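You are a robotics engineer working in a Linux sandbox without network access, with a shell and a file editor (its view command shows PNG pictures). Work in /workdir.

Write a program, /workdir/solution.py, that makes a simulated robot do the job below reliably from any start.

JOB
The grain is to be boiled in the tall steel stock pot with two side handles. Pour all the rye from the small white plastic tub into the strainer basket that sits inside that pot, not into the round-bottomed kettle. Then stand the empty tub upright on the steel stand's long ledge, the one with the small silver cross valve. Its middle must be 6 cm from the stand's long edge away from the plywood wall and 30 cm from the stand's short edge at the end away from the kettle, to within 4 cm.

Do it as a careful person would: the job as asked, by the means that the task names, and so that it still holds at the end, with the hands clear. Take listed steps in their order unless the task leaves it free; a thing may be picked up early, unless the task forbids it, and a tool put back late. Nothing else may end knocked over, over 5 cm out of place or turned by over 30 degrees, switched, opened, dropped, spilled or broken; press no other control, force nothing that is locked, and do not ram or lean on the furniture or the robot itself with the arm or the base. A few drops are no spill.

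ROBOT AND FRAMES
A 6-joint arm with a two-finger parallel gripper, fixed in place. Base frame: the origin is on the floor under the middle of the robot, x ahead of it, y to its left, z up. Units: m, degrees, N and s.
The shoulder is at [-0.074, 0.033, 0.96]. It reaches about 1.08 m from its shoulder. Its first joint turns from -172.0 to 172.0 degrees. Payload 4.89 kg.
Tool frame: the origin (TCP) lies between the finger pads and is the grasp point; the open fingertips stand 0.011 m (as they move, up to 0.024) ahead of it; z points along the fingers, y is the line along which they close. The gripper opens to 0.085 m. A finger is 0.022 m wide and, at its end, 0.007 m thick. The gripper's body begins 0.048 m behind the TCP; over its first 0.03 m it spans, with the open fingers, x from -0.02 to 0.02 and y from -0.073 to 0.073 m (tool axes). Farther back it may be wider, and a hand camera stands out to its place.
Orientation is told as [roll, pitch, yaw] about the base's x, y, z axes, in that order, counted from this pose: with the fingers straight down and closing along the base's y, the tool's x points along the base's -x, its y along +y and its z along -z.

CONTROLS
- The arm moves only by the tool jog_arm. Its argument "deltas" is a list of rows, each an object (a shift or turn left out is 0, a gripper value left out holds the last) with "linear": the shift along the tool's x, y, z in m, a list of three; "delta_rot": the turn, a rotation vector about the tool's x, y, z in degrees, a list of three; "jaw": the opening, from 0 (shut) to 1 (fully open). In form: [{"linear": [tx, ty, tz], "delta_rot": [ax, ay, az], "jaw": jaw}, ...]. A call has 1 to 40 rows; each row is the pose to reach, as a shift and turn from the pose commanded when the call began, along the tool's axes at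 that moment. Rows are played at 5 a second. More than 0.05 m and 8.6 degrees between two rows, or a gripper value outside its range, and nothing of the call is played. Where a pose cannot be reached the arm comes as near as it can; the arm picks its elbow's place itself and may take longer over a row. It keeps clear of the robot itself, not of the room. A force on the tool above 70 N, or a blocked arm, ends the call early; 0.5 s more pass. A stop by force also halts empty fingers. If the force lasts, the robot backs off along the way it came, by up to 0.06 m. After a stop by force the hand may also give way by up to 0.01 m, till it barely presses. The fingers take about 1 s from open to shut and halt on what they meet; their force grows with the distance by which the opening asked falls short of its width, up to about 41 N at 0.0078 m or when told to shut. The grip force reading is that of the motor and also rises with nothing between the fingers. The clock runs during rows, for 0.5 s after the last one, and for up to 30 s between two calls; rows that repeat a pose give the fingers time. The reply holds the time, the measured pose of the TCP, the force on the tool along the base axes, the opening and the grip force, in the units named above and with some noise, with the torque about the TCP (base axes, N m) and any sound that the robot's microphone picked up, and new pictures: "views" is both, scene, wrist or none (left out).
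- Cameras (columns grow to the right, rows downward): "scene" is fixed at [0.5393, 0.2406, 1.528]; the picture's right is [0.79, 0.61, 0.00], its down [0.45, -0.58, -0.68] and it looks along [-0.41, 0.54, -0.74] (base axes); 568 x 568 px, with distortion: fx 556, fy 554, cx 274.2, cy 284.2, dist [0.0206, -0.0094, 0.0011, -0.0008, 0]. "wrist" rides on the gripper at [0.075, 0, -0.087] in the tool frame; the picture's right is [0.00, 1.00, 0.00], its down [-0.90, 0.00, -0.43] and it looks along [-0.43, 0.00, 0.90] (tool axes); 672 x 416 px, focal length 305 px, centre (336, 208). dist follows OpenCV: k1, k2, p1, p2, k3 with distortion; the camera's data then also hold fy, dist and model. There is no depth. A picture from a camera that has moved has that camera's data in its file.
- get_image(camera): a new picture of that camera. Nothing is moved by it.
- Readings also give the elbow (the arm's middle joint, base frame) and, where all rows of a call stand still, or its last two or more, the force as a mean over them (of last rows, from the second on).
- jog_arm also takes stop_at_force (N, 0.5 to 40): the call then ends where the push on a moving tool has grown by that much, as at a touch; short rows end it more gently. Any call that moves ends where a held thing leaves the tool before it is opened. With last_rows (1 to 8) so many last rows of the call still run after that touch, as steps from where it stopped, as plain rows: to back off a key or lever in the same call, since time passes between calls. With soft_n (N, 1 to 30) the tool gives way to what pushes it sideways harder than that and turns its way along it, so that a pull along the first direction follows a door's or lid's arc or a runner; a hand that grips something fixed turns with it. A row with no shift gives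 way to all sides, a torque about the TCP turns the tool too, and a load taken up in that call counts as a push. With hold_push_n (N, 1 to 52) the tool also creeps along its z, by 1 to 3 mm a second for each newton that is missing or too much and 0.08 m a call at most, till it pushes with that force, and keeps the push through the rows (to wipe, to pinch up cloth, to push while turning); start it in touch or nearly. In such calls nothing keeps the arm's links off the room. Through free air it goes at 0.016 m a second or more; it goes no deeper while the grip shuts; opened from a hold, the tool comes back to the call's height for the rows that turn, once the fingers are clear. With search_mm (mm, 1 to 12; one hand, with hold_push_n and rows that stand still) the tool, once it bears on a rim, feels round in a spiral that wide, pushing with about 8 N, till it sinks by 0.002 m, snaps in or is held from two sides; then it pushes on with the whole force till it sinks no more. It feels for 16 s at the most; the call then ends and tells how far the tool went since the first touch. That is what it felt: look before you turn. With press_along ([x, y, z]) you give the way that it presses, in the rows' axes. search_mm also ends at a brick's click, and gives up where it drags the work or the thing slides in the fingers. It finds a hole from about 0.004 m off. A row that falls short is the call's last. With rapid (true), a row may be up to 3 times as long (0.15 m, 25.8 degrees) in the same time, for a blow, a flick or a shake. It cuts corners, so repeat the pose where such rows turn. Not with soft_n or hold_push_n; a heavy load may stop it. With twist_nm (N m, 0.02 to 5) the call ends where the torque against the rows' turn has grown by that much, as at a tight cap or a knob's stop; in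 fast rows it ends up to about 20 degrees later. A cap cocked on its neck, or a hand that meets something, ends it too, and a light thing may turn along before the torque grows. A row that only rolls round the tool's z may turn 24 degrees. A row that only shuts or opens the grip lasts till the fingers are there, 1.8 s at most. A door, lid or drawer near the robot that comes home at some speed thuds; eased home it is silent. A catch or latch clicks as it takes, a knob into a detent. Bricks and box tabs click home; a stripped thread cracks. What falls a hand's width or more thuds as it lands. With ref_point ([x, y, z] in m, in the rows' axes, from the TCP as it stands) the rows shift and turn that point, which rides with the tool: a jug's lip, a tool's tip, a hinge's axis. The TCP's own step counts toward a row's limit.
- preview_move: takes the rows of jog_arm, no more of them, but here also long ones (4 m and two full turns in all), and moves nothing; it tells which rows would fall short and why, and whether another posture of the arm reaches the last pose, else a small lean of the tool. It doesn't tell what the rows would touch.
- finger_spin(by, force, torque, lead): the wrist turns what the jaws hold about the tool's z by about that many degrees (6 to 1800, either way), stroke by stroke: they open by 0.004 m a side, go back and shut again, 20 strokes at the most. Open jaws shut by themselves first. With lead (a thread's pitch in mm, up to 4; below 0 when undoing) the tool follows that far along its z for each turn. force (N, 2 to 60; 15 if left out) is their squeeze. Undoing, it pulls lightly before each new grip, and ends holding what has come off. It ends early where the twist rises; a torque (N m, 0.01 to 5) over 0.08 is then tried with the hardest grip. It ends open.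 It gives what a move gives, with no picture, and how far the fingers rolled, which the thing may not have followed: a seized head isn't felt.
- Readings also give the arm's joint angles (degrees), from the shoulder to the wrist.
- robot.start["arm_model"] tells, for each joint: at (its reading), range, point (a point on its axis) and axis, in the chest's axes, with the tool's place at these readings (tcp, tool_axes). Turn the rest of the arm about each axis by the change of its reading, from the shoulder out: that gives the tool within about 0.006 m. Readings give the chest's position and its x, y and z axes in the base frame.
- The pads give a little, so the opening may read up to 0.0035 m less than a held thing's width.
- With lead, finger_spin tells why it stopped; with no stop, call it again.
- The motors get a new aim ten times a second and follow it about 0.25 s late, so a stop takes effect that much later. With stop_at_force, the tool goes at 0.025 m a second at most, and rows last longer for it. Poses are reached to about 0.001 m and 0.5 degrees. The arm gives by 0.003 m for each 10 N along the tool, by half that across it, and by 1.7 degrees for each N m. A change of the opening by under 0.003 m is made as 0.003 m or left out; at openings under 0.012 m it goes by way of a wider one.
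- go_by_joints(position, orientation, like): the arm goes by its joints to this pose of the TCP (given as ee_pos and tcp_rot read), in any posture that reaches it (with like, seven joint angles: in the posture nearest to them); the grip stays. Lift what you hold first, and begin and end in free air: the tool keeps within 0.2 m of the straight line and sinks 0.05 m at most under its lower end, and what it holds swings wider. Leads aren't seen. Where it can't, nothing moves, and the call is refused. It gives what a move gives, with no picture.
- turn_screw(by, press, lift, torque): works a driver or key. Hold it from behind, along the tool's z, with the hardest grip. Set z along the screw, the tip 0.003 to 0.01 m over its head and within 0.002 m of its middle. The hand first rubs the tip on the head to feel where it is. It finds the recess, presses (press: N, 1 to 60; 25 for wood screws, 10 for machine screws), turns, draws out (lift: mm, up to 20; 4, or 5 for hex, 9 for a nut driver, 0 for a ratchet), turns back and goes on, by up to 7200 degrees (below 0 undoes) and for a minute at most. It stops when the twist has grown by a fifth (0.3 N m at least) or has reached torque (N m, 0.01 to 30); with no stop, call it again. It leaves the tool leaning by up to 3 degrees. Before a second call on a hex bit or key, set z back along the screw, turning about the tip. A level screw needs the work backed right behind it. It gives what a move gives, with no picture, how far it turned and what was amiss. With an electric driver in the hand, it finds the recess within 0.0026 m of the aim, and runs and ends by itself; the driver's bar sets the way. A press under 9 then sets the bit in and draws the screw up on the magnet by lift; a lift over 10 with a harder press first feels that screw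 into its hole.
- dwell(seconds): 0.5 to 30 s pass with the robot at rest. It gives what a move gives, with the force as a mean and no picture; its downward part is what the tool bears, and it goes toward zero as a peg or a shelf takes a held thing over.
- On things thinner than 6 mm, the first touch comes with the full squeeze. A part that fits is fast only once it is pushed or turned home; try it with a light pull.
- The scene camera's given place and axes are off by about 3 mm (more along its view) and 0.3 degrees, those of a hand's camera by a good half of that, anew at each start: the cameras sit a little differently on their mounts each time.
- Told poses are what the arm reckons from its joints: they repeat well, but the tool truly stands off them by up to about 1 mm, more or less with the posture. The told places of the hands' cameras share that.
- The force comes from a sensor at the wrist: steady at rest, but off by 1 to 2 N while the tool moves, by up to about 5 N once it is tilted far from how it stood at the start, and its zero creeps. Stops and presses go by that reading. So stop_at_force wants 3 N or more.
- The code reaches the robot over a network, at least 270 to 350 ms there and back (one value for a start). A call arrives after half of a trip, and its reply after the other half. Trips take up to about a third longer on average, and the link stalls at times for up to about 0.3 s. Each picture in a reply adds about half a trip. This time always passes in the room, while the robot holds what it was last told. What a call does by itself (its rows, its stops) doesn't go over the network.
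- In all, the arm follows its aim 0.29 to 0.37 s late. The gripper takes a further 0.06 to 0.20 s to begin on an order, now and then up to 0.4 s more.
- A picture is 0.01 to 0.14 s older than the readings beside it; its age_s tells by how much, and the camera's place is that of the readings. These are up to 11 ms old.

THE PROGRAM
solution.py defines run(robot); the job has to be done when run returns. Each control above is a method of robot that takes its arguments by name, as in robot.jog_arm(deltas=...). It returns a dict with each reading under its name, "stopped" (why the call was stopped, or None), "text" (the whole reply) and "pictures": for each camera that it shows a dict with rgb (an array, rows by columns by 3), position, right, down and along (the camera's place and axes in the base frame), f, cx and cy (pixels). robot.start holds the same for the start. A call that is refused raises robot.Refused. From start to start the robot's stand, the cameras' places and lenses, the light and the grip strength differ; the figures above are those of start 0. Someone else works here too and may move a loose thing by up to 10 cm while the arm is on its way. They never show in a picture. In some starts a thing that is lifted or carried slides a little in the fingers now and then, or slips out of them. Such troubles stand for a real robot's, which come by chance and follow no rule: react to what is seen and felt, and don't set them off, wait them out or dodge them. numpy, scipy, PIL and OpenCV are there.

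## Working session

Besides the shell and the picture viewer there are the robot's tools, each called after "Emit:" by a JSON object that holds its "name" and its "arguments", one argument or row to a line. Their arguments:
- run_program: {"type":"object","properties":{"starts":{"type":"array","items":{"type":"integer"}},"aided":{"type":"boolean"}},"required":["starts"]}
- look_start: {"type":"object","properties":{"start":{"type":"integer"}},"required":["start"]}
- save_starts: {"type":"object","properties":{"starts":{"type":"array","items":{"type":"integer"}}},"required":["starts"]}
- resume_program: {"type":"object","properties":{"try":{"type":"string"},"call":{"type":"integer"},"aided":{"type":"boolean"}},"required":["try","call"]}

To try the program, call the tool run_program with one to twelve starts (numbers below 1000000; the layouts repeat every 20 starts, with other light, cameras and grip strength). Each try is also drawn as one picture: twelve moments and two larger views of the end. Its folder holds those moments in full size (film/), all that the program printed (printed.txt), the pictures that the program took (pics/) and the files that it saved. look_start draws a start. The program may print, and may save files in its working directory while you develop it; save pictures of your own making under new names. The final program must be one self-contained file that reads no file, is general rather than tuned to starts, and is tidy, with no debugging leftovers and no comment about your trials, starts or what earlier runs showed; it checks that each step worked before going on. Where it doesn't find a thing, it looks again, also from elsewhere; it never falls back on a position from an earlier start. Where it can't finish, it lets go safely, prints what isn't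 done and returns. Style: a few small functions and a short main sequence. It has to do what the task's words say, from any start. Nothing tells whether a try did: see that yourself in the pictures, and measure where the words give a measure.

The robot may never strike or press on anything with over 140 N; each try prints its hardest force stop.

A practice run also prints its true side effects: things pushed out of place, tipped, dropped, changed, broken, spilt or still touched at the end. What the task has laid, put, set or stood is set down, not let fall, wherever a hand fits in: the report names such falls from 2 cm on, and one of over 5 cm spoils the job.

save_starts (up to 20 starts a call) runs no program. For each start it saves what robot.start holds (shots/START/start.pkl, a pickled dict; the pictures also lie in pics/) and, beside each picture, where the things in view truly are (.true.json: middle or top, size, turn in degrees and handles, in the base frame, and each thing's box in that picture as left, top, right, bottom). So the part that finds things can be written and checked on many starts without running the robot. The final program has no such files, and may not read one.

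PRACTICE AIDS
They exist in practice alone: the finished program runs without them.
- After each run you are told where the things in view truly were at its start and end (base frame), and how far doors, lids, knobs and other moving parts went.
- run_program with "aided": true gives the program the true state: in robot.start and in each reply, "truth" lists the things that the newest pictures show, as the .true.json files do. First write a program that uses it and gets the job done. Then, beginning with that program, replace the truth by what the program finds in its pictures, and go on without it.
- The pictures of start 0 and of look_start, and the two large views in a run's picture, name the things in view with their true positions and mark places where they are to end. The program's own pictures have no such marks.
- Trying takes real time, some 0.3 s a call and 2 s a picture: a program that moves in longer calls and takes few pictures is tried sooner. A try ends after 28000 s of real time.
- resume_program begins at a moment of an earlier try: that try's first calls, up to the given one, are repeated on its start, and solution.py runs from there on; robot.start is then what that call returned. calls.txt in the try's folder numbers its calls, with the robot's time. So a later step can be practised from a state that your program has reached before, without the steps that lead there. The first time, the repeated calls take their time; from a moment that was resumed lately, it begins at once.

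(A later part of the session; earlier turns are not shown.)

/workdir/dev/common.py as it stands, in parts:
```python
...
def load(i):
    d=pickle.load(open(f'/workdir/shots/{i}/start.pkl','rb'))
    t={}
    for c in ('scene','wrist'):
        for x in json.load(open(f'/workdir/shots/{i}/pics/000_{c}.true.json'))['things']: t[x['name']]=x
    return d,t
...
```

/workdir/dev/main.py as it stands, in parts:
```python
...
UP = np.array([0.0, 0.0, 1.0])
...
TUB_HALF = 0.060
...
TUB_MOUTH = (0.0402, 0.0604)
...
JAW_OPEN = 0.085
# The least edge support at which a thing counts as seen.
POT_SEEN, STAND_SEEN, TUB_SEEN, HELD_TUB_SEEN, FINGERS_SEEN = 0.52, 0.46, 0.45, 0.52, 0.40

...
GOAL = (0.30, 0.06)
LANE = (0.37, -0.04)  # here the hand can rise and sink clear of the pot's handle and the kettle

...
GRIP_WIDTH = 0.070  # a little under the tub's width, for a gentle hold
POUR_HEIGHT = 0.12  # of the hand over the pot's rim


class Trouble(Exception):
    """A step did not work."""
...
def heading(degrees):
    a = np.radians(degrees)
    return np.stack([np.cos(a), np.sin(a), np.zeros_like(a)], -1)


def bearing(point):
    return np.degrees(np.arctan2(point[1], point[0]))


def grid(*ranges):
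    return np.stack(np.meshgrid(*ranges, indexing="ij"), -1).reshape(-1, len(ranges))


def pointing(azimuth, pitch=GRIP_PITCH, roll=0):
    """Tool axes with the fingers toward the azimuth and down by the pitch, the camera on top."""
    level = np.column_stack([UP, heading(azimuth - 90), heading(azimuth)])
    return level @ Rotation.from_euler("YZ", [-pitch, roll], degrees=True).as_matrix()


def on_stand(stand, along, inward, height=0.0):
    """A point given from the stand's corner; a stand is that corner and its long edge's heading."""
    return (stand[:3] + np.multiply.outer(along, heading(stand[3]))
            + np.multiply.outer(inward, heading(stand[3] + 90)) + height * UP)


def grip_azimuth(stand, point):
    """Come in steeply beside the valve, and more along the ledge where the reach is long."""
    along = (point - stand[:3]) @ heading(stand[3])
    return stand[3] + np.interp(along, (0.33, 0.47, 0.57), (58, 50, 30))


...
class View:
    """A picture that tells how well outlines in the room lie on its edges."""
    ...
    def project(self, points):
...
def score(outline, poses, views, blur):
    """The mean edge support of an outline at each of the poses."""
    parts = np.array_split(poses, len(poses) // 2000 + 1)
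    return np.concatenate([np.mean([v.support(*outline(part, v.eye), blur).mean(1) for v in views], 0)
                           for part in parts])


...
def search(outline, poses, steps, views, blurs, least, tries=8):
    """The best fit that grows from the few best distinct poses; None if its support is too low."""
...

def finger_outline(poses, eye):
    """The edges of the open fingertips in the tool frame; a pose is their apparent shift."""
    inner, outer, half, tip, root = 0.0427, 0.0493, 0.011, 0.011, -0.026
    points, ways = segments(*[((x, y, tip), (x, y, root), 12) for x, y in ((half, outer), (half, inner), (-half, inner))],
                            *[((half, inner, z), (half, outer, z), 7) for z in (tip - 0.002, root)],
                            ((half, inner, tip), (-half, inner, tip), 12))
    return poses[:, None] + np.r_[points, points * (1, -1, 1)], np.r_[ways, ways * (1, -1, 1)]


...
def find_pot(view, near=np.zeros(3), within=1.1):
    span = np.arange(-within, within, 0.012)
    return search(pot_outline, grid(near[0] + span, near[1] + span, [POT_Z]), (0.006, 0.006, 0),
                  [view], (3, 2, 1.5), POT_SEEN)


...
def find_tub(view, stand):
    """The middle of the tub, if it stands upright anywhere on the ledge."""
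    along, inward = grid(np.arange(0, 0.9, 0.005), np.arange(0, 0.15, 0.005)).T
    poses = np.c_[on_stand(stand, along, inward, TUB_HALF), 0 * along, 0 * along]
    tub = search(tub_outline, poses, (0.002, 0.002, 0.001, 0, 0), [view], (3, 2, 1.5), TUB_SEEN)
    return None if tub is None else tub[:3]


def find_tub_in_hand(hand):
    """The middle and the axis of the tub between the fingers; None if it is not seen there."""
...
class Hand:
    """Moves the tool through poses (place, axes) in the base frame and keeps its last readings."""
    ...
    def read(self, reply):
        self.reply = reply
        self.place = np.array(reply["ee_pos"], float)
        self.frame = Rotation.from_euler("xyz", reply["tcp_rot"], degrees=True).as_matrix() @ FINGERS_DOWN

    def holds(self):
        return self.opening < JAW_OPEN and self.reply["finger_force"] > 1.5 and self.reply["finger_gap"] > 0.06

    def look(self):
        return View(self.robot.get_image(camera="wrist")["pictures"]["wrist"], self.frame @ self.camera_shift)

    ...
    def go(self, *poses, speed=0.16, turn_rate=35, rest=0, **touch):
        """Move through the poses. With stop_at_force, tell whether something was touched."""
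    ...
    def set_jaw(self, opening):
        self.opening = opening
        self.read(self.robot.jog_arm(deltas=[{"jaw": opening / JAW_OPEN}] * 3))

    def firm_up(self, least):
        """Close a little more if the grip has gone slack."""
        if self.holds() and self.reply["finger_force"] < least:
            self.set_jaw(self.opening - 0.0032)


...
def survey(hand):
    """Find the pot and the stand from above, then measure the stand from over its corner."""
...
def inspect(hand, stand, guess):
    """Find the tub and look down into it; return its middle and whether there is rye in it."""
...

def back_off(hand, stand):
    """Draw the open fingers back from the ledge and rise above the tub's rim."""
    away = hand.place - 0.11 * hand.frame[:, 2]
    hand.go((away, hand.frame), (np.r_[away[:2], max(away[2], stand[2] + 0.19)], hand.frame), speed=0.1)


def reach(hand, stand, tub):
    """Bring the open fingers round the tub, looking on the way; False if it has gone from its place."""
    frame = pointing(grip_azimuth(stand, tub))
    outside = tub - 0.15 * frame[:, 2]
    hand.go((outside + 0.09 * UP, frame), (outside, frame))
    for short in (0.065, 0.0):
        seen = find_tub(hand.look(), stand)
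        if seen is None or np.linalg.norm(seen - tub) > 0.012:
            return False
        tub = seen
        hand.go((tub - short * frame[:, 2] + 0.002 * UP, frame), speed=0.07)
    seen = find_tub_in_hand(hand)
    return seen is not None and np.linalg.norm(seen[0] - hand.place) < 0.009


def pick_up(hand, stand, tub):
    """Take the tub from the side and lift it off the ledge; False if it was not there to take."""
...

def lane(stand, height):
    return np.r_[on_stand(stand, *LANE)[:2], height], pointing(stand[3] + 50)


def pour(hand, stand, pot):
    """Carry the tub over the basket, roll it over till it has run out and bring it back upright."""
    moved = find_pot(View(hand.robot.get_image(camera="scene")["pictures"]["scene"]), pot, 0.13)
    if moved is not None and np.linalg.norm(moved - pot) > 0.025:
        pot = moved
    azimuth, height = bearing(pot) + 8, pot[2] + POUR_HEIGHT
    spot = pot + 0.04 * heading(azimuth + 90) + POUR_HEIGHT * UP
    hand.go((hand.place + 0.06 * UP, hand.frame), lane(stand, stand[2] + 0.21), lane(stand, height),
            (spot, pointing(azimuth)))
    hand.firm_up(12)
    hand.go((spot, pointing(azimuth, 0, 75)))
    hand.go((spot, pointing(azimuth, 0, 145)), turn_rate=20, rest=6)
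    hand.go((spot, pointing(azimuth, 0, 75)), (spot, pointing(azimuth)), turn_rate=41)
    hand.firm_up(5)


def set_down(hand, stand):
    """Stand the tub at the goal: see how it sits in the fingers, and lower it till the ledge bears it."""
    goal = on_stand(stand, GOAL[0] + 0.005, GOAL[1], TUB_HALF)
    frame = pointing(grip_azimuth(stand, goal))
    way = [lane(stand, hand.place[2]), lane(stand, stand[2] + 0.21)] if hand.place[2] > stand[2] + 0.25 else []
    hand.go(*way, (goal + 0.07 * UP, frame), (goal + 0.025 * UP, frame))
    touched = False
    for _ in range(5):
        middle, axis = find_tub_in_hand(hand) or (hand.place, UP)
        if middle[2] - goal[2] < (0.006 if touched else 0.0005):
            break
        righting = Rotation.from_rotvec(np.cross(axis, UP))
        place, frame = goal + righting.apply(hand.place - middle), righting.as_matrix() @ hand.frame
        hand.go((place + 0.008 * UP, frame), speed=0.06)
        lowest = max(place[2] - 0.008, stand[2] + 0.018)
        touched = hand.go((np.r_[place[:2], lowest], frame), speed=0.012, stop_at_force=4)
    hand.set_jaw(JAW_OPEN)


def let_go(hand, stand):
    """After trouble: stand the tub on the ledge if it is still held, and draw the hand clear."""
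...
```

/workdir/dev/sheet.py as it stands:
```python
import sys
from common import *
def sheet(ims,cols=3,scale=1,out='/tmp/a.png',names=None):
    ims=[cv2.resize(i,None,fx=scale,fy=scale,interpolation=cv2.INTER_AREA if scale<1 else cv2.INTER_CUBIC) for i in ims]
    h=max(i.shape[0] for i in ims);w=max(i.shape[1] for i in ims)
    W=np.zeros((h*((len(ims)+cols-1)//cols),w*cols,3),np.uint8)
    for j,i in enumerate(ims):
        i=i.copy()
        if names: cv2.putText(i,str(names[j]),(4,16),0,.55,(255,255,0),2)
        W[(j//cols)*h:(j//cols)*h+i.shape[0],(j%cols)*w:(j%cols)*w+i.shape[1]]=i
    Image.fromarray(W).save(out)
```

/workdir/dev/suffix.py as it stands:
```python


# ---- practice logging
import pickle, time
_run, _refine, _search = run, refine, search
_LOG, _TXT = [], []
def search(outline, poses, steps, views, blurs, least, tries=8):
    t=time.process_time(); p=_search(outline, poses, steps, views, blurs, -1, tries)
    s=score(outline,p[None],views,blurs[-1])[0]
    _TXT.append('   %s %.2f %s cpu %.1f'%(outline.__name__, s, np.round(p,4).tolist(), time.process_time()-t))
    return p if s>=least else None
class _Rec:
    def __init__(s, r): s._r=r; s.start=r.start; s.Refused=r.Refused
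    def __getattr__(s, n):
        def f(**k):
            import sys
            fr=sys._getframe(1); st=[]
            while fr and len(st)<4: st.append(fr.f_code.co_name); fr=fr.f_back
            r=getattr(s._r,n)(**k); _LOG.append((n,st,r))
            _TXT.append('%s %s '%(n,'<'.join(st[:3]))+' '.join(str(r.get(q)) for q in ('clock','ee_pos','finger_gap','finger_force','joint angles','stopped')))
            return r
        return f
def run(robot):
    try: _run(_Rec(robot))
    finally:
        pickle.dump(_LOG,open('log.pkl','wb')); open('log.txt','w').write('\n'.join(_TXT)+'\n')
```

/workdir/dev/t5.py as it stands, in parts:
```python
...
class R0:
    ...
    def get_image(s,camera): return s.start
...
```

View /tmp/a.png

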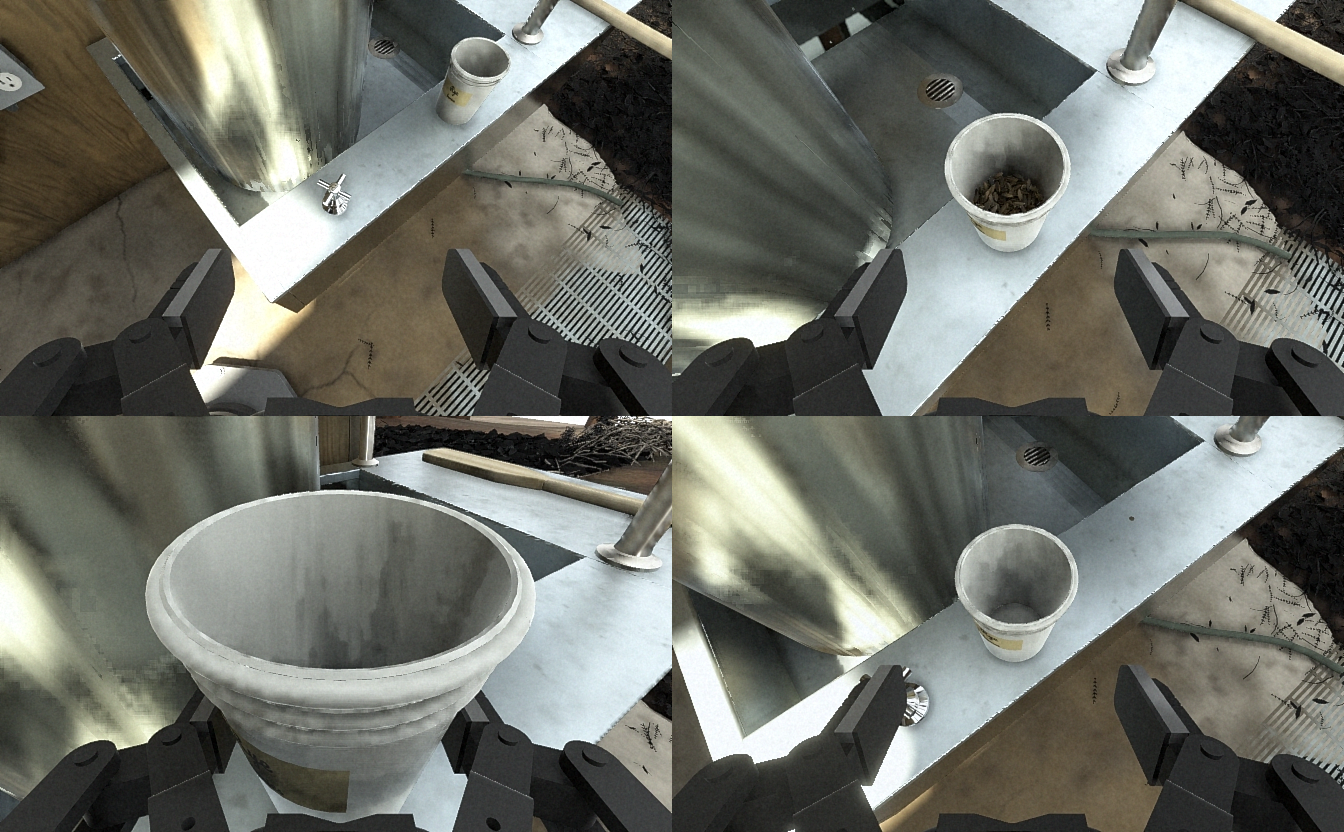

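Emit:
{"name": "run_program", "arguments": {
  "starts": [5,7,8,12,20,21,23,25,28,39]
}}

```text
start 5: the program ran to its end; ended at 77 s after 30 calls; force stops 0; side effects: none; picture: runs/008_start5/film.png
truly, at the start (base frame, m): rye tub middle [0.422, 0.738, 0.512], turned -45.0 degrees; big strainer basket middle [0.056, 0.783, 0.552], turned -45.0 degrees
truly, at the end (base frame, m): rye tub middle [0.31, 0.619, 0.512], turned -27.0 degrees; big strainer basket middle [0.056, 0.783, 0.552], turned -45.0 degrees; kettle stand ledge top [0.422, 0.738, 0.452], turned -45.0 degrees; small cross valve middle [0.216, 0.525, 0.508], turned to 0.0 degrees (shut 0.0, open 180.0); big stock pot middle [0.056, 0.783, 0.564], turned -12.0 degrees
truly, parts that move: small cross valve turns from 0 (shut) to 180 (open) degrees: 0 at the start, 0 to 0 on the way, 0 at the end; red steam valve turns from 0 (shut) to 180 (open) degrees: 0 at the start, 0 to 0 on the way, 0 at the end; basket bail turns from 0 (shut) to 180 (open) degrees: -0 at the start, -0 to -0 on the way, -0 at the end
Done: the rye is poured and the empty tub stands at its place.

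start 7: the program ran to its end; ended at 78 s after 30 calls; force stops 0; side effects: none; picture: runs/008_start7/film.png
truly, at the start (base frame, m): rye tub middle [0.457, 0.702, 0.512], turned -45.0 degrees; big strainer basket middle [0.091, 0.747, 0.552], turned -45.0 degrees
truly, at the end (base frame, m): rye tub middle [0.346, 0.582, 0.512], turned -25.0 degrees; big strainer basket middle [0.091, 0.747, 0.552], turned -45.0 degrees; kettle stand ledge top [0.457, 0.702, 0.452], turned -45.0 degrees; small cross valve middle [0.251, 0.49, 0.508], turned to 0.0 degrees (shut 0.0, open 180.0); big stock pot middle [0.091, 0.747, 0.564], turned -12.0 degrees
truly, parts that move: small cross valve turns from 0 (shut) to 180 (open) degrees: 0 at the start, 0 to 0 on the way, 0 at the end; red steam valve turns from 0 (shut) to 180 (open) degrees: 0 at the start, 0 to 0 on the way, 0 at the end; basket bail turns from 0 (shut) to 180 (open) degrees: -0 at the start, -0 to -0 on the way, -0 at the end
Done: the rye is poured and the empty tub stands at its place.

start 8: the program ran to its end; ended at 74 s after 30 calls; force stops 0; side effects: none; picture: runs/008_start8/film.png
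truly, at the start (base frame, m): rye tub middle [0.422, 0.738, 0.512], turned -45.0 degrees; big strainer basket middle [0.056, 0.783, 0.552], turned -45.0 degrees
truly, at the end (base frame, m): rye tub middle [0.31, 0.619, 0.512], turned -26.0 degrees; big strainer basket middle [0.056, 0.783, 0.552], turned -45.0 degrees; kettle stand ledge top [0.422, 0.738, 0.452], turned -45.0 degrees; small cross valve middle [0.216, 0.525, 0.508], turned to 0.0 degrees (shut 0.0, open 180.0); big stock pot middle [0.056, 0.783, 0.564], turned -12.0 degrees
truly, parts that move: small cross valve turns from 0 (shut) to 180 (open) degrees: 0 at the start, 0 to 0 on the way, 0 at the end; red steam valve turns from 0 (shut) to 180 (open) degrees: 0 at the start, 0 to 0 on the way, 0 at the end; basket bail turns from 0 (shut) to 180 (open) degrees: -0 at the start, -0 to -0 on the way, -0 at the end
Done: the rye is poured and the empty tub stands at its place.

start 12: the program ran to its end; ended at 77 s after 30 calls; force stops 0; side effects: none; picture: runs/008_start12/film.png
truly, at the start (base frame, m): rye tub middle [0.386, 0.773, 0.512], turned -45.0 degrees; big strainer basket middle [0.02, 0.818, 0.552], turned -45.0 degrees; kettle stand ledge top [0.386, 0.773, 0.452], turned -45.0 degrees
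truly, at the end (base frame, m): rye tub middle [0.273, 0.652, 0.512], turned -25.0 degrees; big strainer basket middle [0.02, 0.818, 0.552], turned -45.0 degrees; kettle stand ledge top [0.386, 0.773, 0.452], turned -45.0 degrees; small cross valve middle [0.18, 0.561, 0.508], turned to 0.0 degrees (shut 0.0, open 180.0); big stock pot middle [0.02, 0.818, 0.564], turned -12.0 degrees
truly, parts that move: small cross valve turns from 0 (shut) to 180 (open) degrees: 0 at the start, 0 to 0 on the way, 0 at the end; red steam valve turns from 0 (shut) to 180 (open) degrees: 0 at the start, 0 to 0 on the way, 0 at the end; basket bail turns from 0 (shut) to 180 (open) degrees: -0 at the start, -0 to -0 on the way, -0 at the end
Done: the rye is poured and the empty tub stands at its place.

start 20: the program ran to its end; ended at 76 s after 30 calls; force stops 0; side effects: none; picture: runs/008_start20/film.png
truly, at the start (base frame, m): rye tub middle [0.386, 0.773, 0.512], turned -45.0 degrees; big strainer basket middle [0.02, 0.818, 0.552], turned -45.0 degrees
truly, at the end (base frame, m): rye tub middle [0.276, 0.656, 0.512], turned -25.0 degrees; big strainer basket middle [0.02, 0.818, 0.552], turned -45.0 degrees; kettle stand ledge top [0.386, 0.773, 0.452], turned -45.0 degrees; small cross valve middle [0.18, 0.561, 0.508], turned to 0.0 degrees (shut 0.0, open 180.0); big stock pot middle [0.02, 0.818, 0.564], turned -12.0 degrees
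truly, parts that move: small cross valve turns from 0 (shut) to 180 (open) degrees: 0 at the start, 0 to 0 on the way, 0 at the end; red steam valve turns from 0 (shut) to 180 (open) degrees: 0 at the start, 0 to 0 on the way, 0 at the end; basket bail turns from 0 (shut) to 180 (open) degrees: -0 at the start, -0 to -0 on the way, -0 at the end
Done: the rye is poured and the empty tub stands at its place.

start 21: the program ran to its end; ended at 77 s after 30 calls; force stops 0; side effects: none; picture: runs/008_start21/film.png
truly, at the start (base frame, m): rye tub middle [0.457, 0.702, 0.512], turned -45.0 degrees; big strainer basket middle [0.091, 0.747, 0.552], turned -45.0 degrees; kettle stand ledge top [0.457, 0.702, 0.452], turned -45.0 degrees; basket bail middle [-0.01, 0.765, 0.733], turned to -0.0 degrees (shut 0.0, open 180.0)
truly, at the end (base frame, m): rye tub middle [0.344, 0.585, 0.512], turned -36.0 degrees; big strainer basket middle [0.091, 0.747, 0.552], turned -45.0 degrees; kettle stand ledge top [0.457, 0.702, 0.452], turned -45.0 degrees; small cross valve middle [0.251, 0.49, 0.508], turned to 0.0 degrees (shut 0.0, open 180.0); big stock pot middle [0.091, 0.747, 0.564], turned -12.0 degrees
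truly, parts that move: basket bail turns from 0 (shut) to 180 (open) degrees: -0 at the start, -0 to -0 on the way, -0 at the end; small cross valve turns from 0 (shut) to 180 (open) degrees: 0 at the start, 0 to 0 on the way, 0 at the end; red steam valve turns from 0 (shut) to 180 (open) degrees: 0 at the start, 0 to 0 on the way, 0 at the end
Done: the rye is poured and the empty tub stands at its place.

start 23: the program ran to its end; ended at 75 s after 30 calls; force stops 0; side effects: none; picture: runs/008_start23/film.png
truly, at the start (base frame, m): rye tub middle [0.387, 0.773, 0.512], turned -45.0 degrees; big strainer basket middle [0.021, 0.818, 0.552], turned -45.0 degrees; kettle stand ledge top [0.387, 0.773, 0.452], turned -45.0 degrees
truly, at the end (base frame, m): rye tub middle [0.274, 0.654, 0.512], turned -37.0 degrees; big strainer basket middle [0.021, 0.818, 0.552], turned -45.0 degrees; kettle stand ledge top [0.387, 0.773, 0.452], turned -45.0 degrees; small cross valve middle [0.18, 0.561, 0.508], turned to 0.0 degrees (shut 0.0, open 180.0); big stock pot middle [0.021, 0.818, 0.564], turned -12.0 degrees
truly, parts that move: small cross valve turns from 0 (shut) to 180 (open) degrees: 0 at the start, 0 to 0 on the way, 0 at the end; red steam valve turns from 0 (shut) to 180 (open) degrees: 0 at the start, 0 to 0 on the way, 0 at the end; basket bail turns from 0 (shut) to 180 (open) degrees: -0 at the start, -0 to -0 on the way, -0 at the end
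Done: the rye is poured and the empty tub stands at its place.

start 25: the program ran to its end; ended at 77 s after 30 calls; force stops 0; side effects: none; picture: runs/008_start25/film.png
truly, at the start (base frame, m): rye tub middle [0.422, 0.738, 0.512], turned -45.0 degrees; big strainer basket middle [0.056, 0.783, 0.552], turned -45.0 degrees; kettle stand ledge top [0.422, 0.738, 0.452], turned -45.0 degrees; basket bail middle [-0.045, 0.801, 0.733], turned to -0.0 degrees (shut 0.0, open 180.0)
truly, at the end (base frame, m): rye tub middle [0.31, 0.617, 0.512], turned -26.0 degrees; big strainer basket middle [0.056, 0.783, 0.552], turned -45.0 degrees; kettle stand ledge top [0.422, 0.738, 0.452], turned -45.0 degrees; small cross valve middle [0.215, 0.525, 0.508], turned to 0.0 degrees (shut 0.0, open 180.0); big stock pot middle [0.056, 0.783, 0.564], turned -12.0 degrees
truly, parts that move: basket bail turns from 0 (shut) to 180 (open) degrees: -0 at the start, -0 to -0 on the way, -0 at the end; small cross valve turns from 0 (shut) to 180 (open) degrees: 0 at the start, 0 to 0 on the way, 0 at the end; red steam valve turns from 0 (shut) to 180 (open) degrees: 0 at the start, 0 to 0 on the way, 0 at the end
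Done: the rye is poured and the empty tub stands at its place.

start 28: the program ran to its end; ended at 76 s after 30 calls; force stops 0; side effects: none; picture: runs/008_start28/film.png
truly, at the start (base frame, m): rye tub middle [0.422, 0.738, 0.512], turned -45.0 degrees; big strainer basket middle [0.056, 0.783, 0.552], turned -45.0 degrees
truly, at the end (base frame, m): rye tub middle [0.307, 0.619, 0.512], turned -26.0 degrees; big strainer basket middle [0.056, 0.783, 0.552], turned -45.0 degrees; kettle stand ledge top [0.422, 0.738, 0.452], turned -45.0 degrees; small cross valve middle [0.215, 0.525, 0.508], turned to 0.0 degrees (shut 0.0, open 180.0); big stock pot middle [0.056, 0.783, 0.564], turned -12.0 degrees
truly, parts that move: small cross valve turns from 0 (shut) to 180 (open) degrees: 0 at the start, 0 to 0 on the way, 0 at the end; red steam valve turns from 0 (shut) to 180 (open) degrees: 0 at the start, 0 to 0 on the way, 0 at the end; basket bail turns from 0 (shut) to 180 (open) degrees: -0 at the start, -0 to -0 on the way, -0 at the end
Done: the rye is poured and the empty tub stands at its place.

start 39: the program ran to its end; ended at 79 s after 30 calls; force stops 0; side effects: none; picture: runs/008_start39/film.png
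truly, at the start (base frame, m): rye tub middle [0.422, 0.738, 0.512], turned -45.0 degrees; big strainer basket middle [0.056, 0.783, 0.552], turned -45.0 degrees; kettle stand ledge top [0.422, 0.738, 0.452], turned -45.0 degrees; basket bail middle [-0.045, 0.801, 0.733], turned to -0.0 degrees (shut 0.0, open 180.0)
truly, at the end (base frame, m): rye tub middle [0.306, 0.617, 0.512], turned -37.0 degrees; big strainer basket middle [0.056, 0.783, 0.552], turned -45.0 degrees; kettle stand ledge top [0.422, 0.738, 0.452], turned -45.0 degrees; small cross valve middle [0.216, 0.525, 0.508], turned to 0.0 degrees (shut 0.0, open 180.0); big stock pot middle [0.056, 0.783, 0.564], turned -12.0 degrees
truly, parts that move: basket bail turns from 0 (shut) to 180 (open) degrees: -0 at the start, -0 to -0 on the way, -0 at the end; small cross valve turns from 0 (shut) to 180 (open) degrees: 0 at the start, 0 to 0 on the way, 0 at the end; red steam valve turns from 0 (shut) to 180 (open) degrees: 0 at the start, 0 to 0 on the way, 0 at the end
Done: the rye is poured and the empty tub stands at its place.
```

```bash
cd /workdir && cat > dev/summ.py <<'E'
import sys,glob,pickle,re,numpy as np
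sys.path.insert(0,'dev')
import main as M
for d in sorted(glob.glob('runs/%s_start*'%sys.argv[1]),key=lambda s:int(s.split('start')[1])):
    L=open(d+'/log.txt').read().splitlines()
    sc=' '.join(l.split()[0][0]+l.split()[1][1:] for l in L if l.startswith('   '))
    log=pickle.load(open(d+'/log.pkl','rb'))
    g=' '.join('%.0f/%.0f'%(r['finger_gap']*1e4-700,r['finger_force']) for n,st,r in log if n=='jog_arm' and r['finger_gap']<0.084)
    z=[r['ee_pos'][2] for n,st,r in log if n=='jog_arm' and st[0]=='set_jaw']
    print(d.split('start')[1],sc,'\n    ',g,'z',z)
E
python dev/summ.py 008
python - <<'E'
import sys,glob; sys.path.insert(0,'/workdir/dev')
from sheet import *
ims=[];names=[]
for d in sorted(glob.glob('/workdir/runs/008_start*')):
    p=sorted(glob.glob(d+'/pics/*wrist.png'))
    for f in (p[5],p[-1]):
        ims.append(np.array(Image.open(f).convert('RGB'))[70:290,226:446]); names.append(d.split('start')[1])
sheet(ims,cols=6,names=names)
E
```

```text
5 p.86 p.29 f.66 p.86 s.64 t.72 t.79 t.77 t.79 t.65 p.86 t.72 t.74 t.80 
     64/25 64/25 60/24 64/23 64/23 64/23 48/22 48/22 48/22 z [0.5146, 0.5133]
7 p.88 p.24 f.62 p.83 s.63 t.81 t.81 t.83 t.78 t.66 p.89 t.70 t.73 t.77 
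     57/29 57/29 57/21 57/24 51/19 41/16 28/13 28/13 28/12 z [0.515, 0.4976]
8 p.82 p.26 f.68 p.87 s.71 t.77 t.82 t.79 t.81 t.69 p.81 t.71 t.76 t.85 
     67/17 67/17 64/14 64/14 64/13 64/13 45/11 45/12 45/10 z [0.5138, 0.5051]
12 p.87 p.27 f.63 p.86 s.69 t.72 t.83 t.79 t.82 t.68 p.87 t.74 t.76 t.85 
     60/33 60/33 42/19 34/19 42/18 42/17 27/11 27/12 27/11 z [0.5152, 0.4918]
20 p.79 p.53 f.57 p.74 s.55 t.66 t.71 t.70 t.70 t.58 p.80 t.64 t.65 t.73 
     64/24 64/23 53/16 48/15 48/14 53/15 31/11 31/11 36/10 z [0.5159, 0.4981]
21 p.87 p.74 f.67 p.82 s.55 t.72 t.84 t.80 t.76 t.67 p.90 t.71 t.72 t.85 
     73/14 73/14 73/14 73/14 73/14 73/13 73/14 73/13 73/14 z [0.5149, 0.5148]
23 p.81 p.37 f.70 p.86 s.64 t.74 t.80 t.80 t.79 t.66 p.82 t.73 t.72 t.84 
     65/27 65/27 62/27 65/27 65/26 65/25 65/26 65/26 65/26 z [0.5138, 0.5139]
25 p.67 p.45 f.66 p.86 s.63 t.72 t.79 t.70 t.76 t.68 p.67 t.73 t.77 t.83 
     60/24 60/24 56/23 56/23 52/24 43/20 39/18 39/19 39/18 z [0.515, 0.5102]
28 p.83 p.74 f.65 p.79 s.65 t.75 t.79 t.79 t.79 t.66 p.83 t.73 t.77 t.80 
     64/15 64/15 64/15 68/15 68/14 68/14 44/9 44/10 44/9 z [0.5142, 0.5078]
39 p.86 p.72 f.66 p.78 s.62 t.67 t.74 t.76 t.74 t.67 p.86 t.70 t.69 t.77 
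     64/17 64/17 64/17 64/17 64/16 64/16 64/16 64/16 64/16 z [0.5147, 0.5149]
```

View /tmp/a.png

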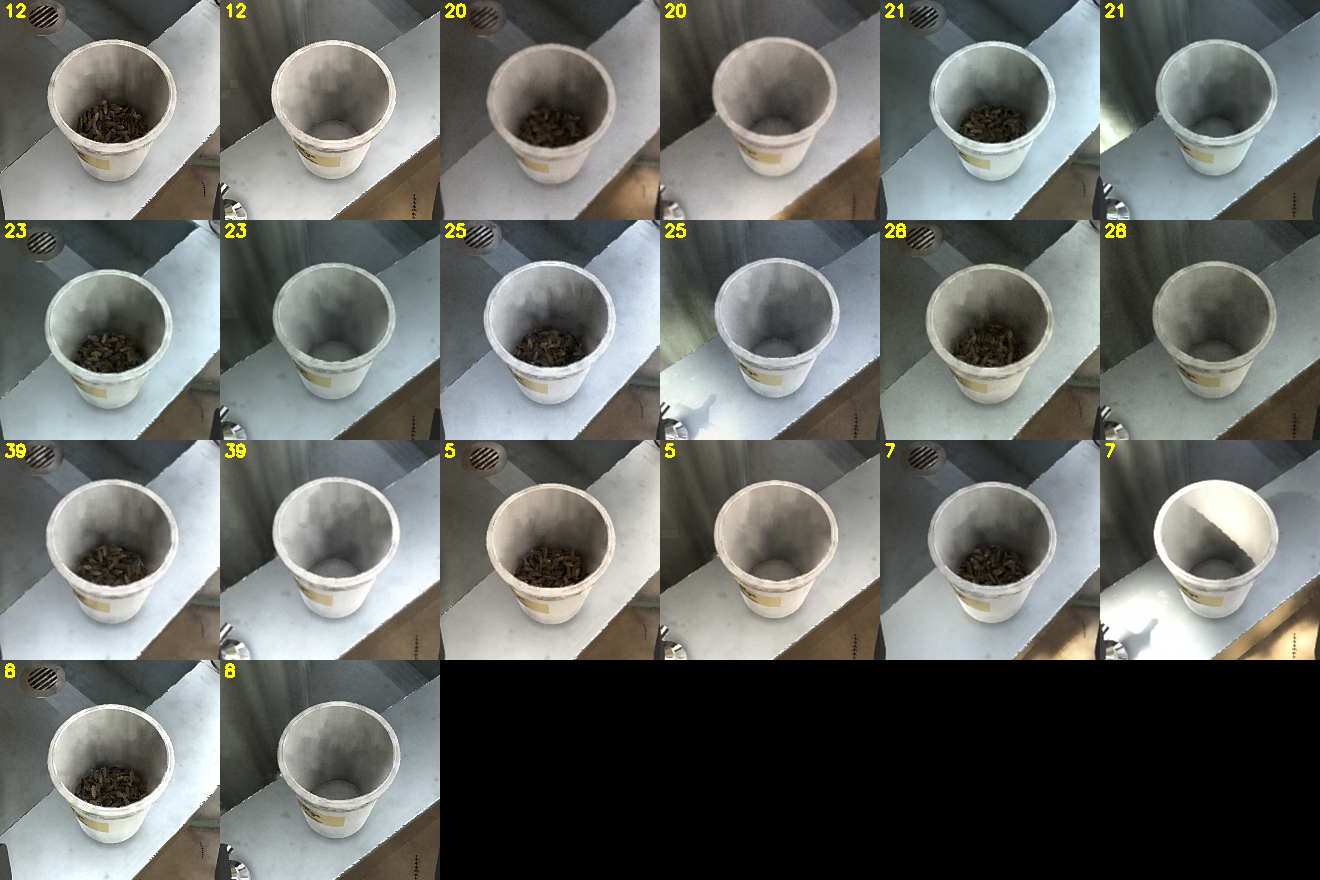

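```bash
cd /workdir && cat > dev/t7.py <<'E'
import sys,glob,pickle,numpy as np,cv2
sys.path.insert(0,'/workdir/dev')
import main as M
from scipy.spatial.transform import Rotation
out=[]
for d in glob.glob('/workdir/shots/*'):
    s=pickle.load(open(d+'/start.pkl','rb'))
    fr=Rotation.from_euler('xyz',s['tcp_rot'],degrees=True).as_matrix()@M.FINGERS_DOWN
    v=M.View(s['pictures']['wrist'],np.array(s['ee_pos']),fr)
    sh=M.grid(*[np.arange(-0.009,0.0091,0.001)]*3)
    p=M.search(M.finger_outline,sh,(0.0005,)*3,[v],(2,1.5,1),-1,3)
    g=v.rgb.mean(2); 
    n=np.median(np.abs(g-cv2.GaussianBlur(g,(0,0),1)))
    out.append((round(float(M.score(M.finger_outline,p[None],[v],1)[0]),2),int(d.split('/')[-1]),int(g.mean()),round(float(n),1)))
out.sort(); print(len(out),out[:14],out[-3:])
print('dark',sorted(out,key=lambda o:o[2])[:5]); print('bright',sorted(out,key=lambda o:-o[2])[:5]); print('noisy',sorted(out,key=lambda o:-o[3])[:5])
E
python dev/t7.py
python - <<'E'
import sys,glob,pickle,numpy as np,cv2
sys.path.insert(0,'/workdir/dev')
import main as M
for d in sorted(glob.glob('/workdir/runs/00[78]_start*')):
    log=pickle.load(open(d+'/log.pkl','rb')); L=open(d+'/log.txt').read().splitlines()
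    tubs=[np.array(eval(L[i+1][L[i+1].index('['):L[i+1].index(']')+1]))[:3] for i,l in enumerate(L) if l.startswith('get_image look<inspect')]
    sh=[np.array(eval(l[l.index('['):l.index(']')+1])) for l in L if 'finger_outline' in l][0]
    res=[];k=0
    for j,(n,st,r) in enumerate(log):
        if n=='get_image' and st[1]=='inspect':
            fr=M.Rotation.from_euler('xyz',log[j-1][2]['tcp_rot'],degrees=True).as_matrix()@M.FINGERS_DOWN
            view=M.View(r['pictures']['wrist'],fr@sh); tub=tubs[k];k+=1
            ring = tub + 0.85 * M.TUB_MOUTH[0] * M.heading(np.arange(0, 360, 10)) + M.TUB_HALF * M.UP
            mask = cv2.fillConvexPoly(np.zeros(view.rgb.shape[:2], np.uint8), np.int32(np.transpose(view.project(ring))), 1)
            inside = cv2.GaussianBlur(view.rgb, (0, 0), 1)[mask > 0] + 5
            light = inside.sum(1); tint = inside / inside[light >= np.percentile(light, 85)].mean(0)
            res.append([round(float(np.mean((tint[:, 0] > a * tint[:, 2]) & (tint.mean(1) < b))),3) for a,b in ((1.2,.45),(1.1,.45),(0,.35))])
    print(d.split('start')[1],res)
E
```

```text
60 [(0.56, 106, 86, 1.3), (0.57, 4, 91, 1.2), (0.57, 15, 101, 1.8), (0.57, 105, 93, 1.8), (0.57, 116, 87, 1.5), (0.58, 3, 76, 3.2), (0.59, 6, 89, 2.5), (0.6, 9, 75, 0.9), (0.6, 17, 80, 1.7), (0.6, 24, 84, 1.9), (0.6, 119, 83, 1.3), (0.61, 27, 84, 2.6), (0.61, 29, 80, 2.0), (0.61, 33, 99, 1.3)] [(0.7, 26, 92, 3.3), (0.7, 37, 92, 3.2), (0.71, 36, 81, 2.8)]
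dark [(0.68, 14, 61, 2.1), (0.65, 19, 62, 1.2), (0.63, 102, 63, 1.3), (0.64, 23, 64, 1.2), (0.62, 28, 66, 1.7)]
bright [(0.57, 15, 101, 1.8), (0.61, 33, 99, 1.3), (0.63, 13, 96, 1.3), (0.57, 105, 93, 1.8), (0.61, 109, 93, 1.1)]
noisy [(0.7, 26, 92, 3.3), (0.58, 3, 76, 3.2), (0.7, 37, 92, 3.2), (0.69, 113, 89, 3.0), (0.62, 35, 92, 2.9)]
2 [[0.255, 0.309, 0.366], [0.0, 0.0, 0.028]]
12 [[0.259, 0.388, 0.353], [0.0, 0.0, 0.031]]
20 [[0.241, 0.312, 0.358], [0.0, 0.0, 0.046]]
21 [[0.213, 0.277, 0.338], [0.0, 0.0, 0.078]]
23 [[0.255, 0.334, 0.354], [0.0, 0.0, 0.026]]
25 [[0.188, 0.237, 0.35], [0.0, 0.0, 0.034]]
28 [[0.282, 0.375, 0.385], [0.0, 0.0, 0.049]]
39 [[0.21, 0.289, 0.316], [0.0, 0.0, 0.043]]
5 [[0.242, 0.337, 0.339], [0.0, 0.0, 0.036]]
7 [[0.228, 0.29, 0.352], [0.0, 0.002, 0.216]]
8 [[0.233, 0.315, 0.325], [0.0, 0.0, 0.035]]
```

Emit:
{"name": "save_starts", "arguments": {
  "starts": [121,122,123,124,125,126,127,128,129,130,131,132,133,134,135,136,137,138,139,140]
}}

```text
shots/121: start.pkl, pics/000_scene.true.json, pics/000_wrist.true.json
shots/122: start.pkl, pics/000_scene.true.json, pics/000_wrist.true.json
shots/123: start.pkl, pics/000_scene.true.json, pics/000_wrist.true.json
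shots/124: start.pkl, pics/000_scene.true.json, pics/000_wrist.true.json
shots/125: start.pkl, pics/000_scene.true.json, pics/000_wrist.true.json
shots/126: start.pkl, pics/000_scene.true.json, pics/000_wrist.true.json
shots/127: start.pkl, pics/000_scene.true.json, pics/000_wrist.true.json
shots/128: start.pkl, pics/000_scene.true.json, pics/000_wrist.true.json
shots/129: start.pkl, pics/000_scene.true.json, pics/000_wrist.true.json
shots/130: start.pkl, pics/000_scene.true.json, pics/000_wrist.true.json
shots/131: start.pkl, pics/000_scene.true.json, pics/000_wrist.true.json
shots/132: start.pkl, pics/000_scene.true.json, pics/000_wrist.true.json
shots/133: start.pkl, pics/000_scene.true.json, pics/000_wrist.true.json
shots/134: start.pkl, pics/000_scene.true.json, pics/000_wrist.true.json
shots/135: start.pkl, pics/000_scene.true.json, pics/000_wrist.true.json
shots/136: start.pkl, pics/000_scene.true.json, pics/000_wrist.true.json
shots/137: start.pkl, pics/000_scene.true.json, pics/000_wrist.true.json
shots/138: start.pkl, pics/000_scene.true.json, pics/000_wrist.true.json
shots/139: start.pkl, pics/000_scene.true.json, pics/000_wrist.true.json
shots/140: start.pkl, pics/000_scene.true.json, pics/000_wrist.true.json
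```

```bash
cd /workdir && python - <<'E'
s=open('dev/main.py').read()
s=s.replace('POT_SEEN, STAND_SEEN, TUB_SEEN, HELD_TUB_SEEN, FINGERS_SEEN = 0.52, 0.46, 0.45, 0.52, 0.40','POT_SEEN, STAND_SEEN, TUB_SEEN, FINGERS_SEEN = 0.52, 0.46, 0.47, 0.40')
s=s.replace('HELD_TUB_SEEN','TUB_SEEN')
s=s.replace('''POUR_HEIGHT = 0.12  # of the hand over the pot's rim
''','''POUR_HEIGHT = 0.12  # of the hand over the pot's rim

POUR, PLACE = "pour the rye into the basket", "stand the empty tub at its place"
''')
i=s.index('def back_off(hand, stand):'); j=s.index('def reach(')
s=s[:i]+s[j:]
i=s.index('def lane(stand, height):')
s=s[:i]+'''def lane(stand, height):
    return np.r_[on_stand(stand, *LANE)[:2], height], pointing(stand[3] + 50)


def way_down(hand, stand):
    """The poses that lead down the lane; none if the hand is already near the ledge."""
    return [lane(stand, hand.place[2]), lane(stand, stand[2] + 0.21)] if hand.place[2] > stand[2] + 0.25 else []


def pour(hand, stand, pot):
    """Carry the tub over the basket, roll it over till it has run out and bring it back upright."""
    moved = find_pot(View(hand.robot.get_image(camera="scene")["pictures"]["scene"]), pot, 0.13)
    if moved is not None and np.linalg.norm(moved - pot) > 0.025:
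        pot = moved
    azimuth, height = bearing(pot) + 8, pot[2] + POUR_HEIGHT
    spot = pot + 0.04 * heading(azimuth + 90) + POUR_HEIGHT * UP
    hand.go((hand.place + 0.06 * UP, hand.frame), lane(stand, stand[2] + 0.21), lane(stand, height),
            (spot, pointing(azimuth)))
    hand.firm_up(12)
    hand.go((spot, pointing(azimuth, 0, 75)))
    hand.go((spot, pointing(azimuth, 0, 145)), turn_rate=20, rest=6)
    hand.go((spot, pointing(azimuth, 0, 75)), (spot, pointing(azimuth)), turn_rate=41)
    hand.firm_up(5)


def set_down(hand, stand):
    """Stand the tub at the goal: see how it sits in the fingers, and lower it till the ledge bears it."""
    goal = on_stand(stand, *GOAL, TUB_HALF)
    frame = pointing(grip_azimuth(stand, goal))
    hand.go(*way_down(hand, stand), (goal + 0.07 * UP, frame), (goal + 0.025 * UP, frame))
    touched = False
    for _ in range(5):
        seen = find_tub_in_hand(hand)
        middle, axis = seen or (hand.place, UP)
        if middle[2] - goal[2] < (0.006 if touched else 0.0005):
            break
        righting = Rotation.from_rotvec(np.cross(axis, UP))
        place, frame = goal + righting.apply(hand.place - middle), righting.as_matrix() @ hand.frame
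        hand.go((place + 0.008 * UP, frame), speed=0.06)
        lowest = max(place[2] - (0.008 if seen else TUB_HALF), stand[2] + 0.018)
        touched = hand.go((np.r_[place[:2], lowest], frame), speed=0.012, stop_at_force=4)


def withdraw(hand, stand):
    """Open the fingers and bring them clear of the tub, to a place above and beside the ledge."""
    if hand.opening < JAW_OPEN:
        hand.set_jaw(JAW_OPEN)
    away = hand.place - 0.11 * hand.frame[:, 2]
    backward = [(away, hand.frame), (np.r_[away[:2], stand[2] + 0.19], hand.frame)]
    hand.go(*(way_down(hand, stand) or backward), speed=0.1)


def let_go(hand, stand):
    """After trouble: stand the tub on the ledge if it is still held, and draw the hand clear."""
    try:
        if hand.holds():
            hand.go((hand.place + 0.01 * UP, pointing(bearing(hand.frame[:, 2]))))
            set_down(hand, stand)
        if hand.opening < JAW_OPEN or hand.place[2] < stand[2] + 0.15:
            withdraw(hand, stand)
    except (Trouble, hand.robot.Refused) as trouble:
        print(f"The hand could not be drawn clear: {trouble}.")


def do_job(hand, pot, stand, todo):
    """Work round by round until a look at the tub shows that nothing is left to do."""
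    tub, goal = find_tub(hand.look(), stand), on_stand(stand, *GOAL, TUB_HALF)
    for _ in range(8):
        tub, has_rye = inspect(hand, stand, tub)
        if has_rye:
            todo.add(POUR)
        if POUR not in todo and np.linalg.norm(tub - goal) < 0.02:
            return
        try:
            if pick_up(hand, stand, tub):
                if POUR in todo:
                    pour(hand, stand, pot)
                    todo.remove(POUR)
                set_down(hand, stand)
                tub = goal
        except Slipped as trouble:
            print(f"Looking for the tub again: {trouble}.")
        withdraw(hand, stand)
    raise Trouble("too many attempts")


def run(robot):
    hand, stand, todo = Hand(robot), None, {POUR, PLACE}
    try:
        pot, stand = survey(hand)
        do_job(hand, pot, stand, todo)
        print("Done: the rye is poured and the empty tub stands at its place.")
    except (Trouble, robot.Refused) as trouble:
        if stand is not None:
            let_go(hand, stand)
        print(f"Not done: {' and '.join(sorted(todo))}; {trouble}.")
'''
open('dev/main.py','w').write(s)
E
cat dev/main.py dev/suffix.py > solution.py; python -c "import ast;ast.parse(open('solution.py').read())"; python dev/t7.py
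```

```text
80 [(0.56, 106, 86, 1.3), (0.57, 4, 91, 1.2), (0.57, 15, 101, 1.8), (0.57, 105, 93, 1.8), (0.57, 116, 87, 1.5), (0.58, 3, 76, 3.2), (0.58, 133, 89, 1.2), (0.59, 6, 89, 2.5), (0.59, 137, 82, 0.9), (0.6, 9, 75, 0.9), (0.6, 17, 80, 1.7), (0.6, 24, 84, 1.9), (0.6, 119, 83, 1.3), (0.6, 136, 75, 1.0)] [(0.7, 26, 92, 3.3), (0.7, 37, 92, 3.2), (0.71, 36, 81, 2.8)]
dark [(0.68, 14, 61, 2.1), (0.65, 19, 62, 1.2), (0.63, 102, 63, 1.3), (0.64, 23, 64, 1.2), (0.62, 28, 66, 1.7)]
bright [(0.57, 15, 101, 1.8), (0.61, 33, 99, 1.3), (0.61, 140, 98, 1.3), (0.63, 125, 98, 2.7), (0.61, 126, 96, 1.9)]
noisy [(0.7, 26, 92, 3.3), (0.58, 3, 76, 3.2), (0.7, 37, 92, 3.2), (0.69, 113, 89, 3.0), (0.62, 35, 92, 2.9)]
```

```bash
cd /workdir && python - <<'E'
s=open('dev/main.py').read()
s=s.replace('''    goal = on_stand(stand, *GOAL, TUB_HALF)
    frame = pointing(grip_azimuth(stand, goal))
''','''    goal = on_stand(stand, GOAL[0] + VALVE_MARGIN, GOAL[1], TUB_HALF)
    frame = pointing(grip_azimuth(stand, goal))
''')
s=s.replace('''LANE = (0.37''','''VALVE_MARGIN = 0.007  # aim this much beyond the goal, so that the knuckles keep off the valve
LANE = (0.37''')
s=s.replace('np.linalg.norm(tub - goal) < 0.02:','np.linalg.norm(tub - goal) < 0.025:')
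open('dev/main.py','w').write(s)
E
cat dev/main.py dev/suffix.py > solution.py; python -c "import ast;ast.parse(open('solution.py').read())"
```

```text
(no output)
```

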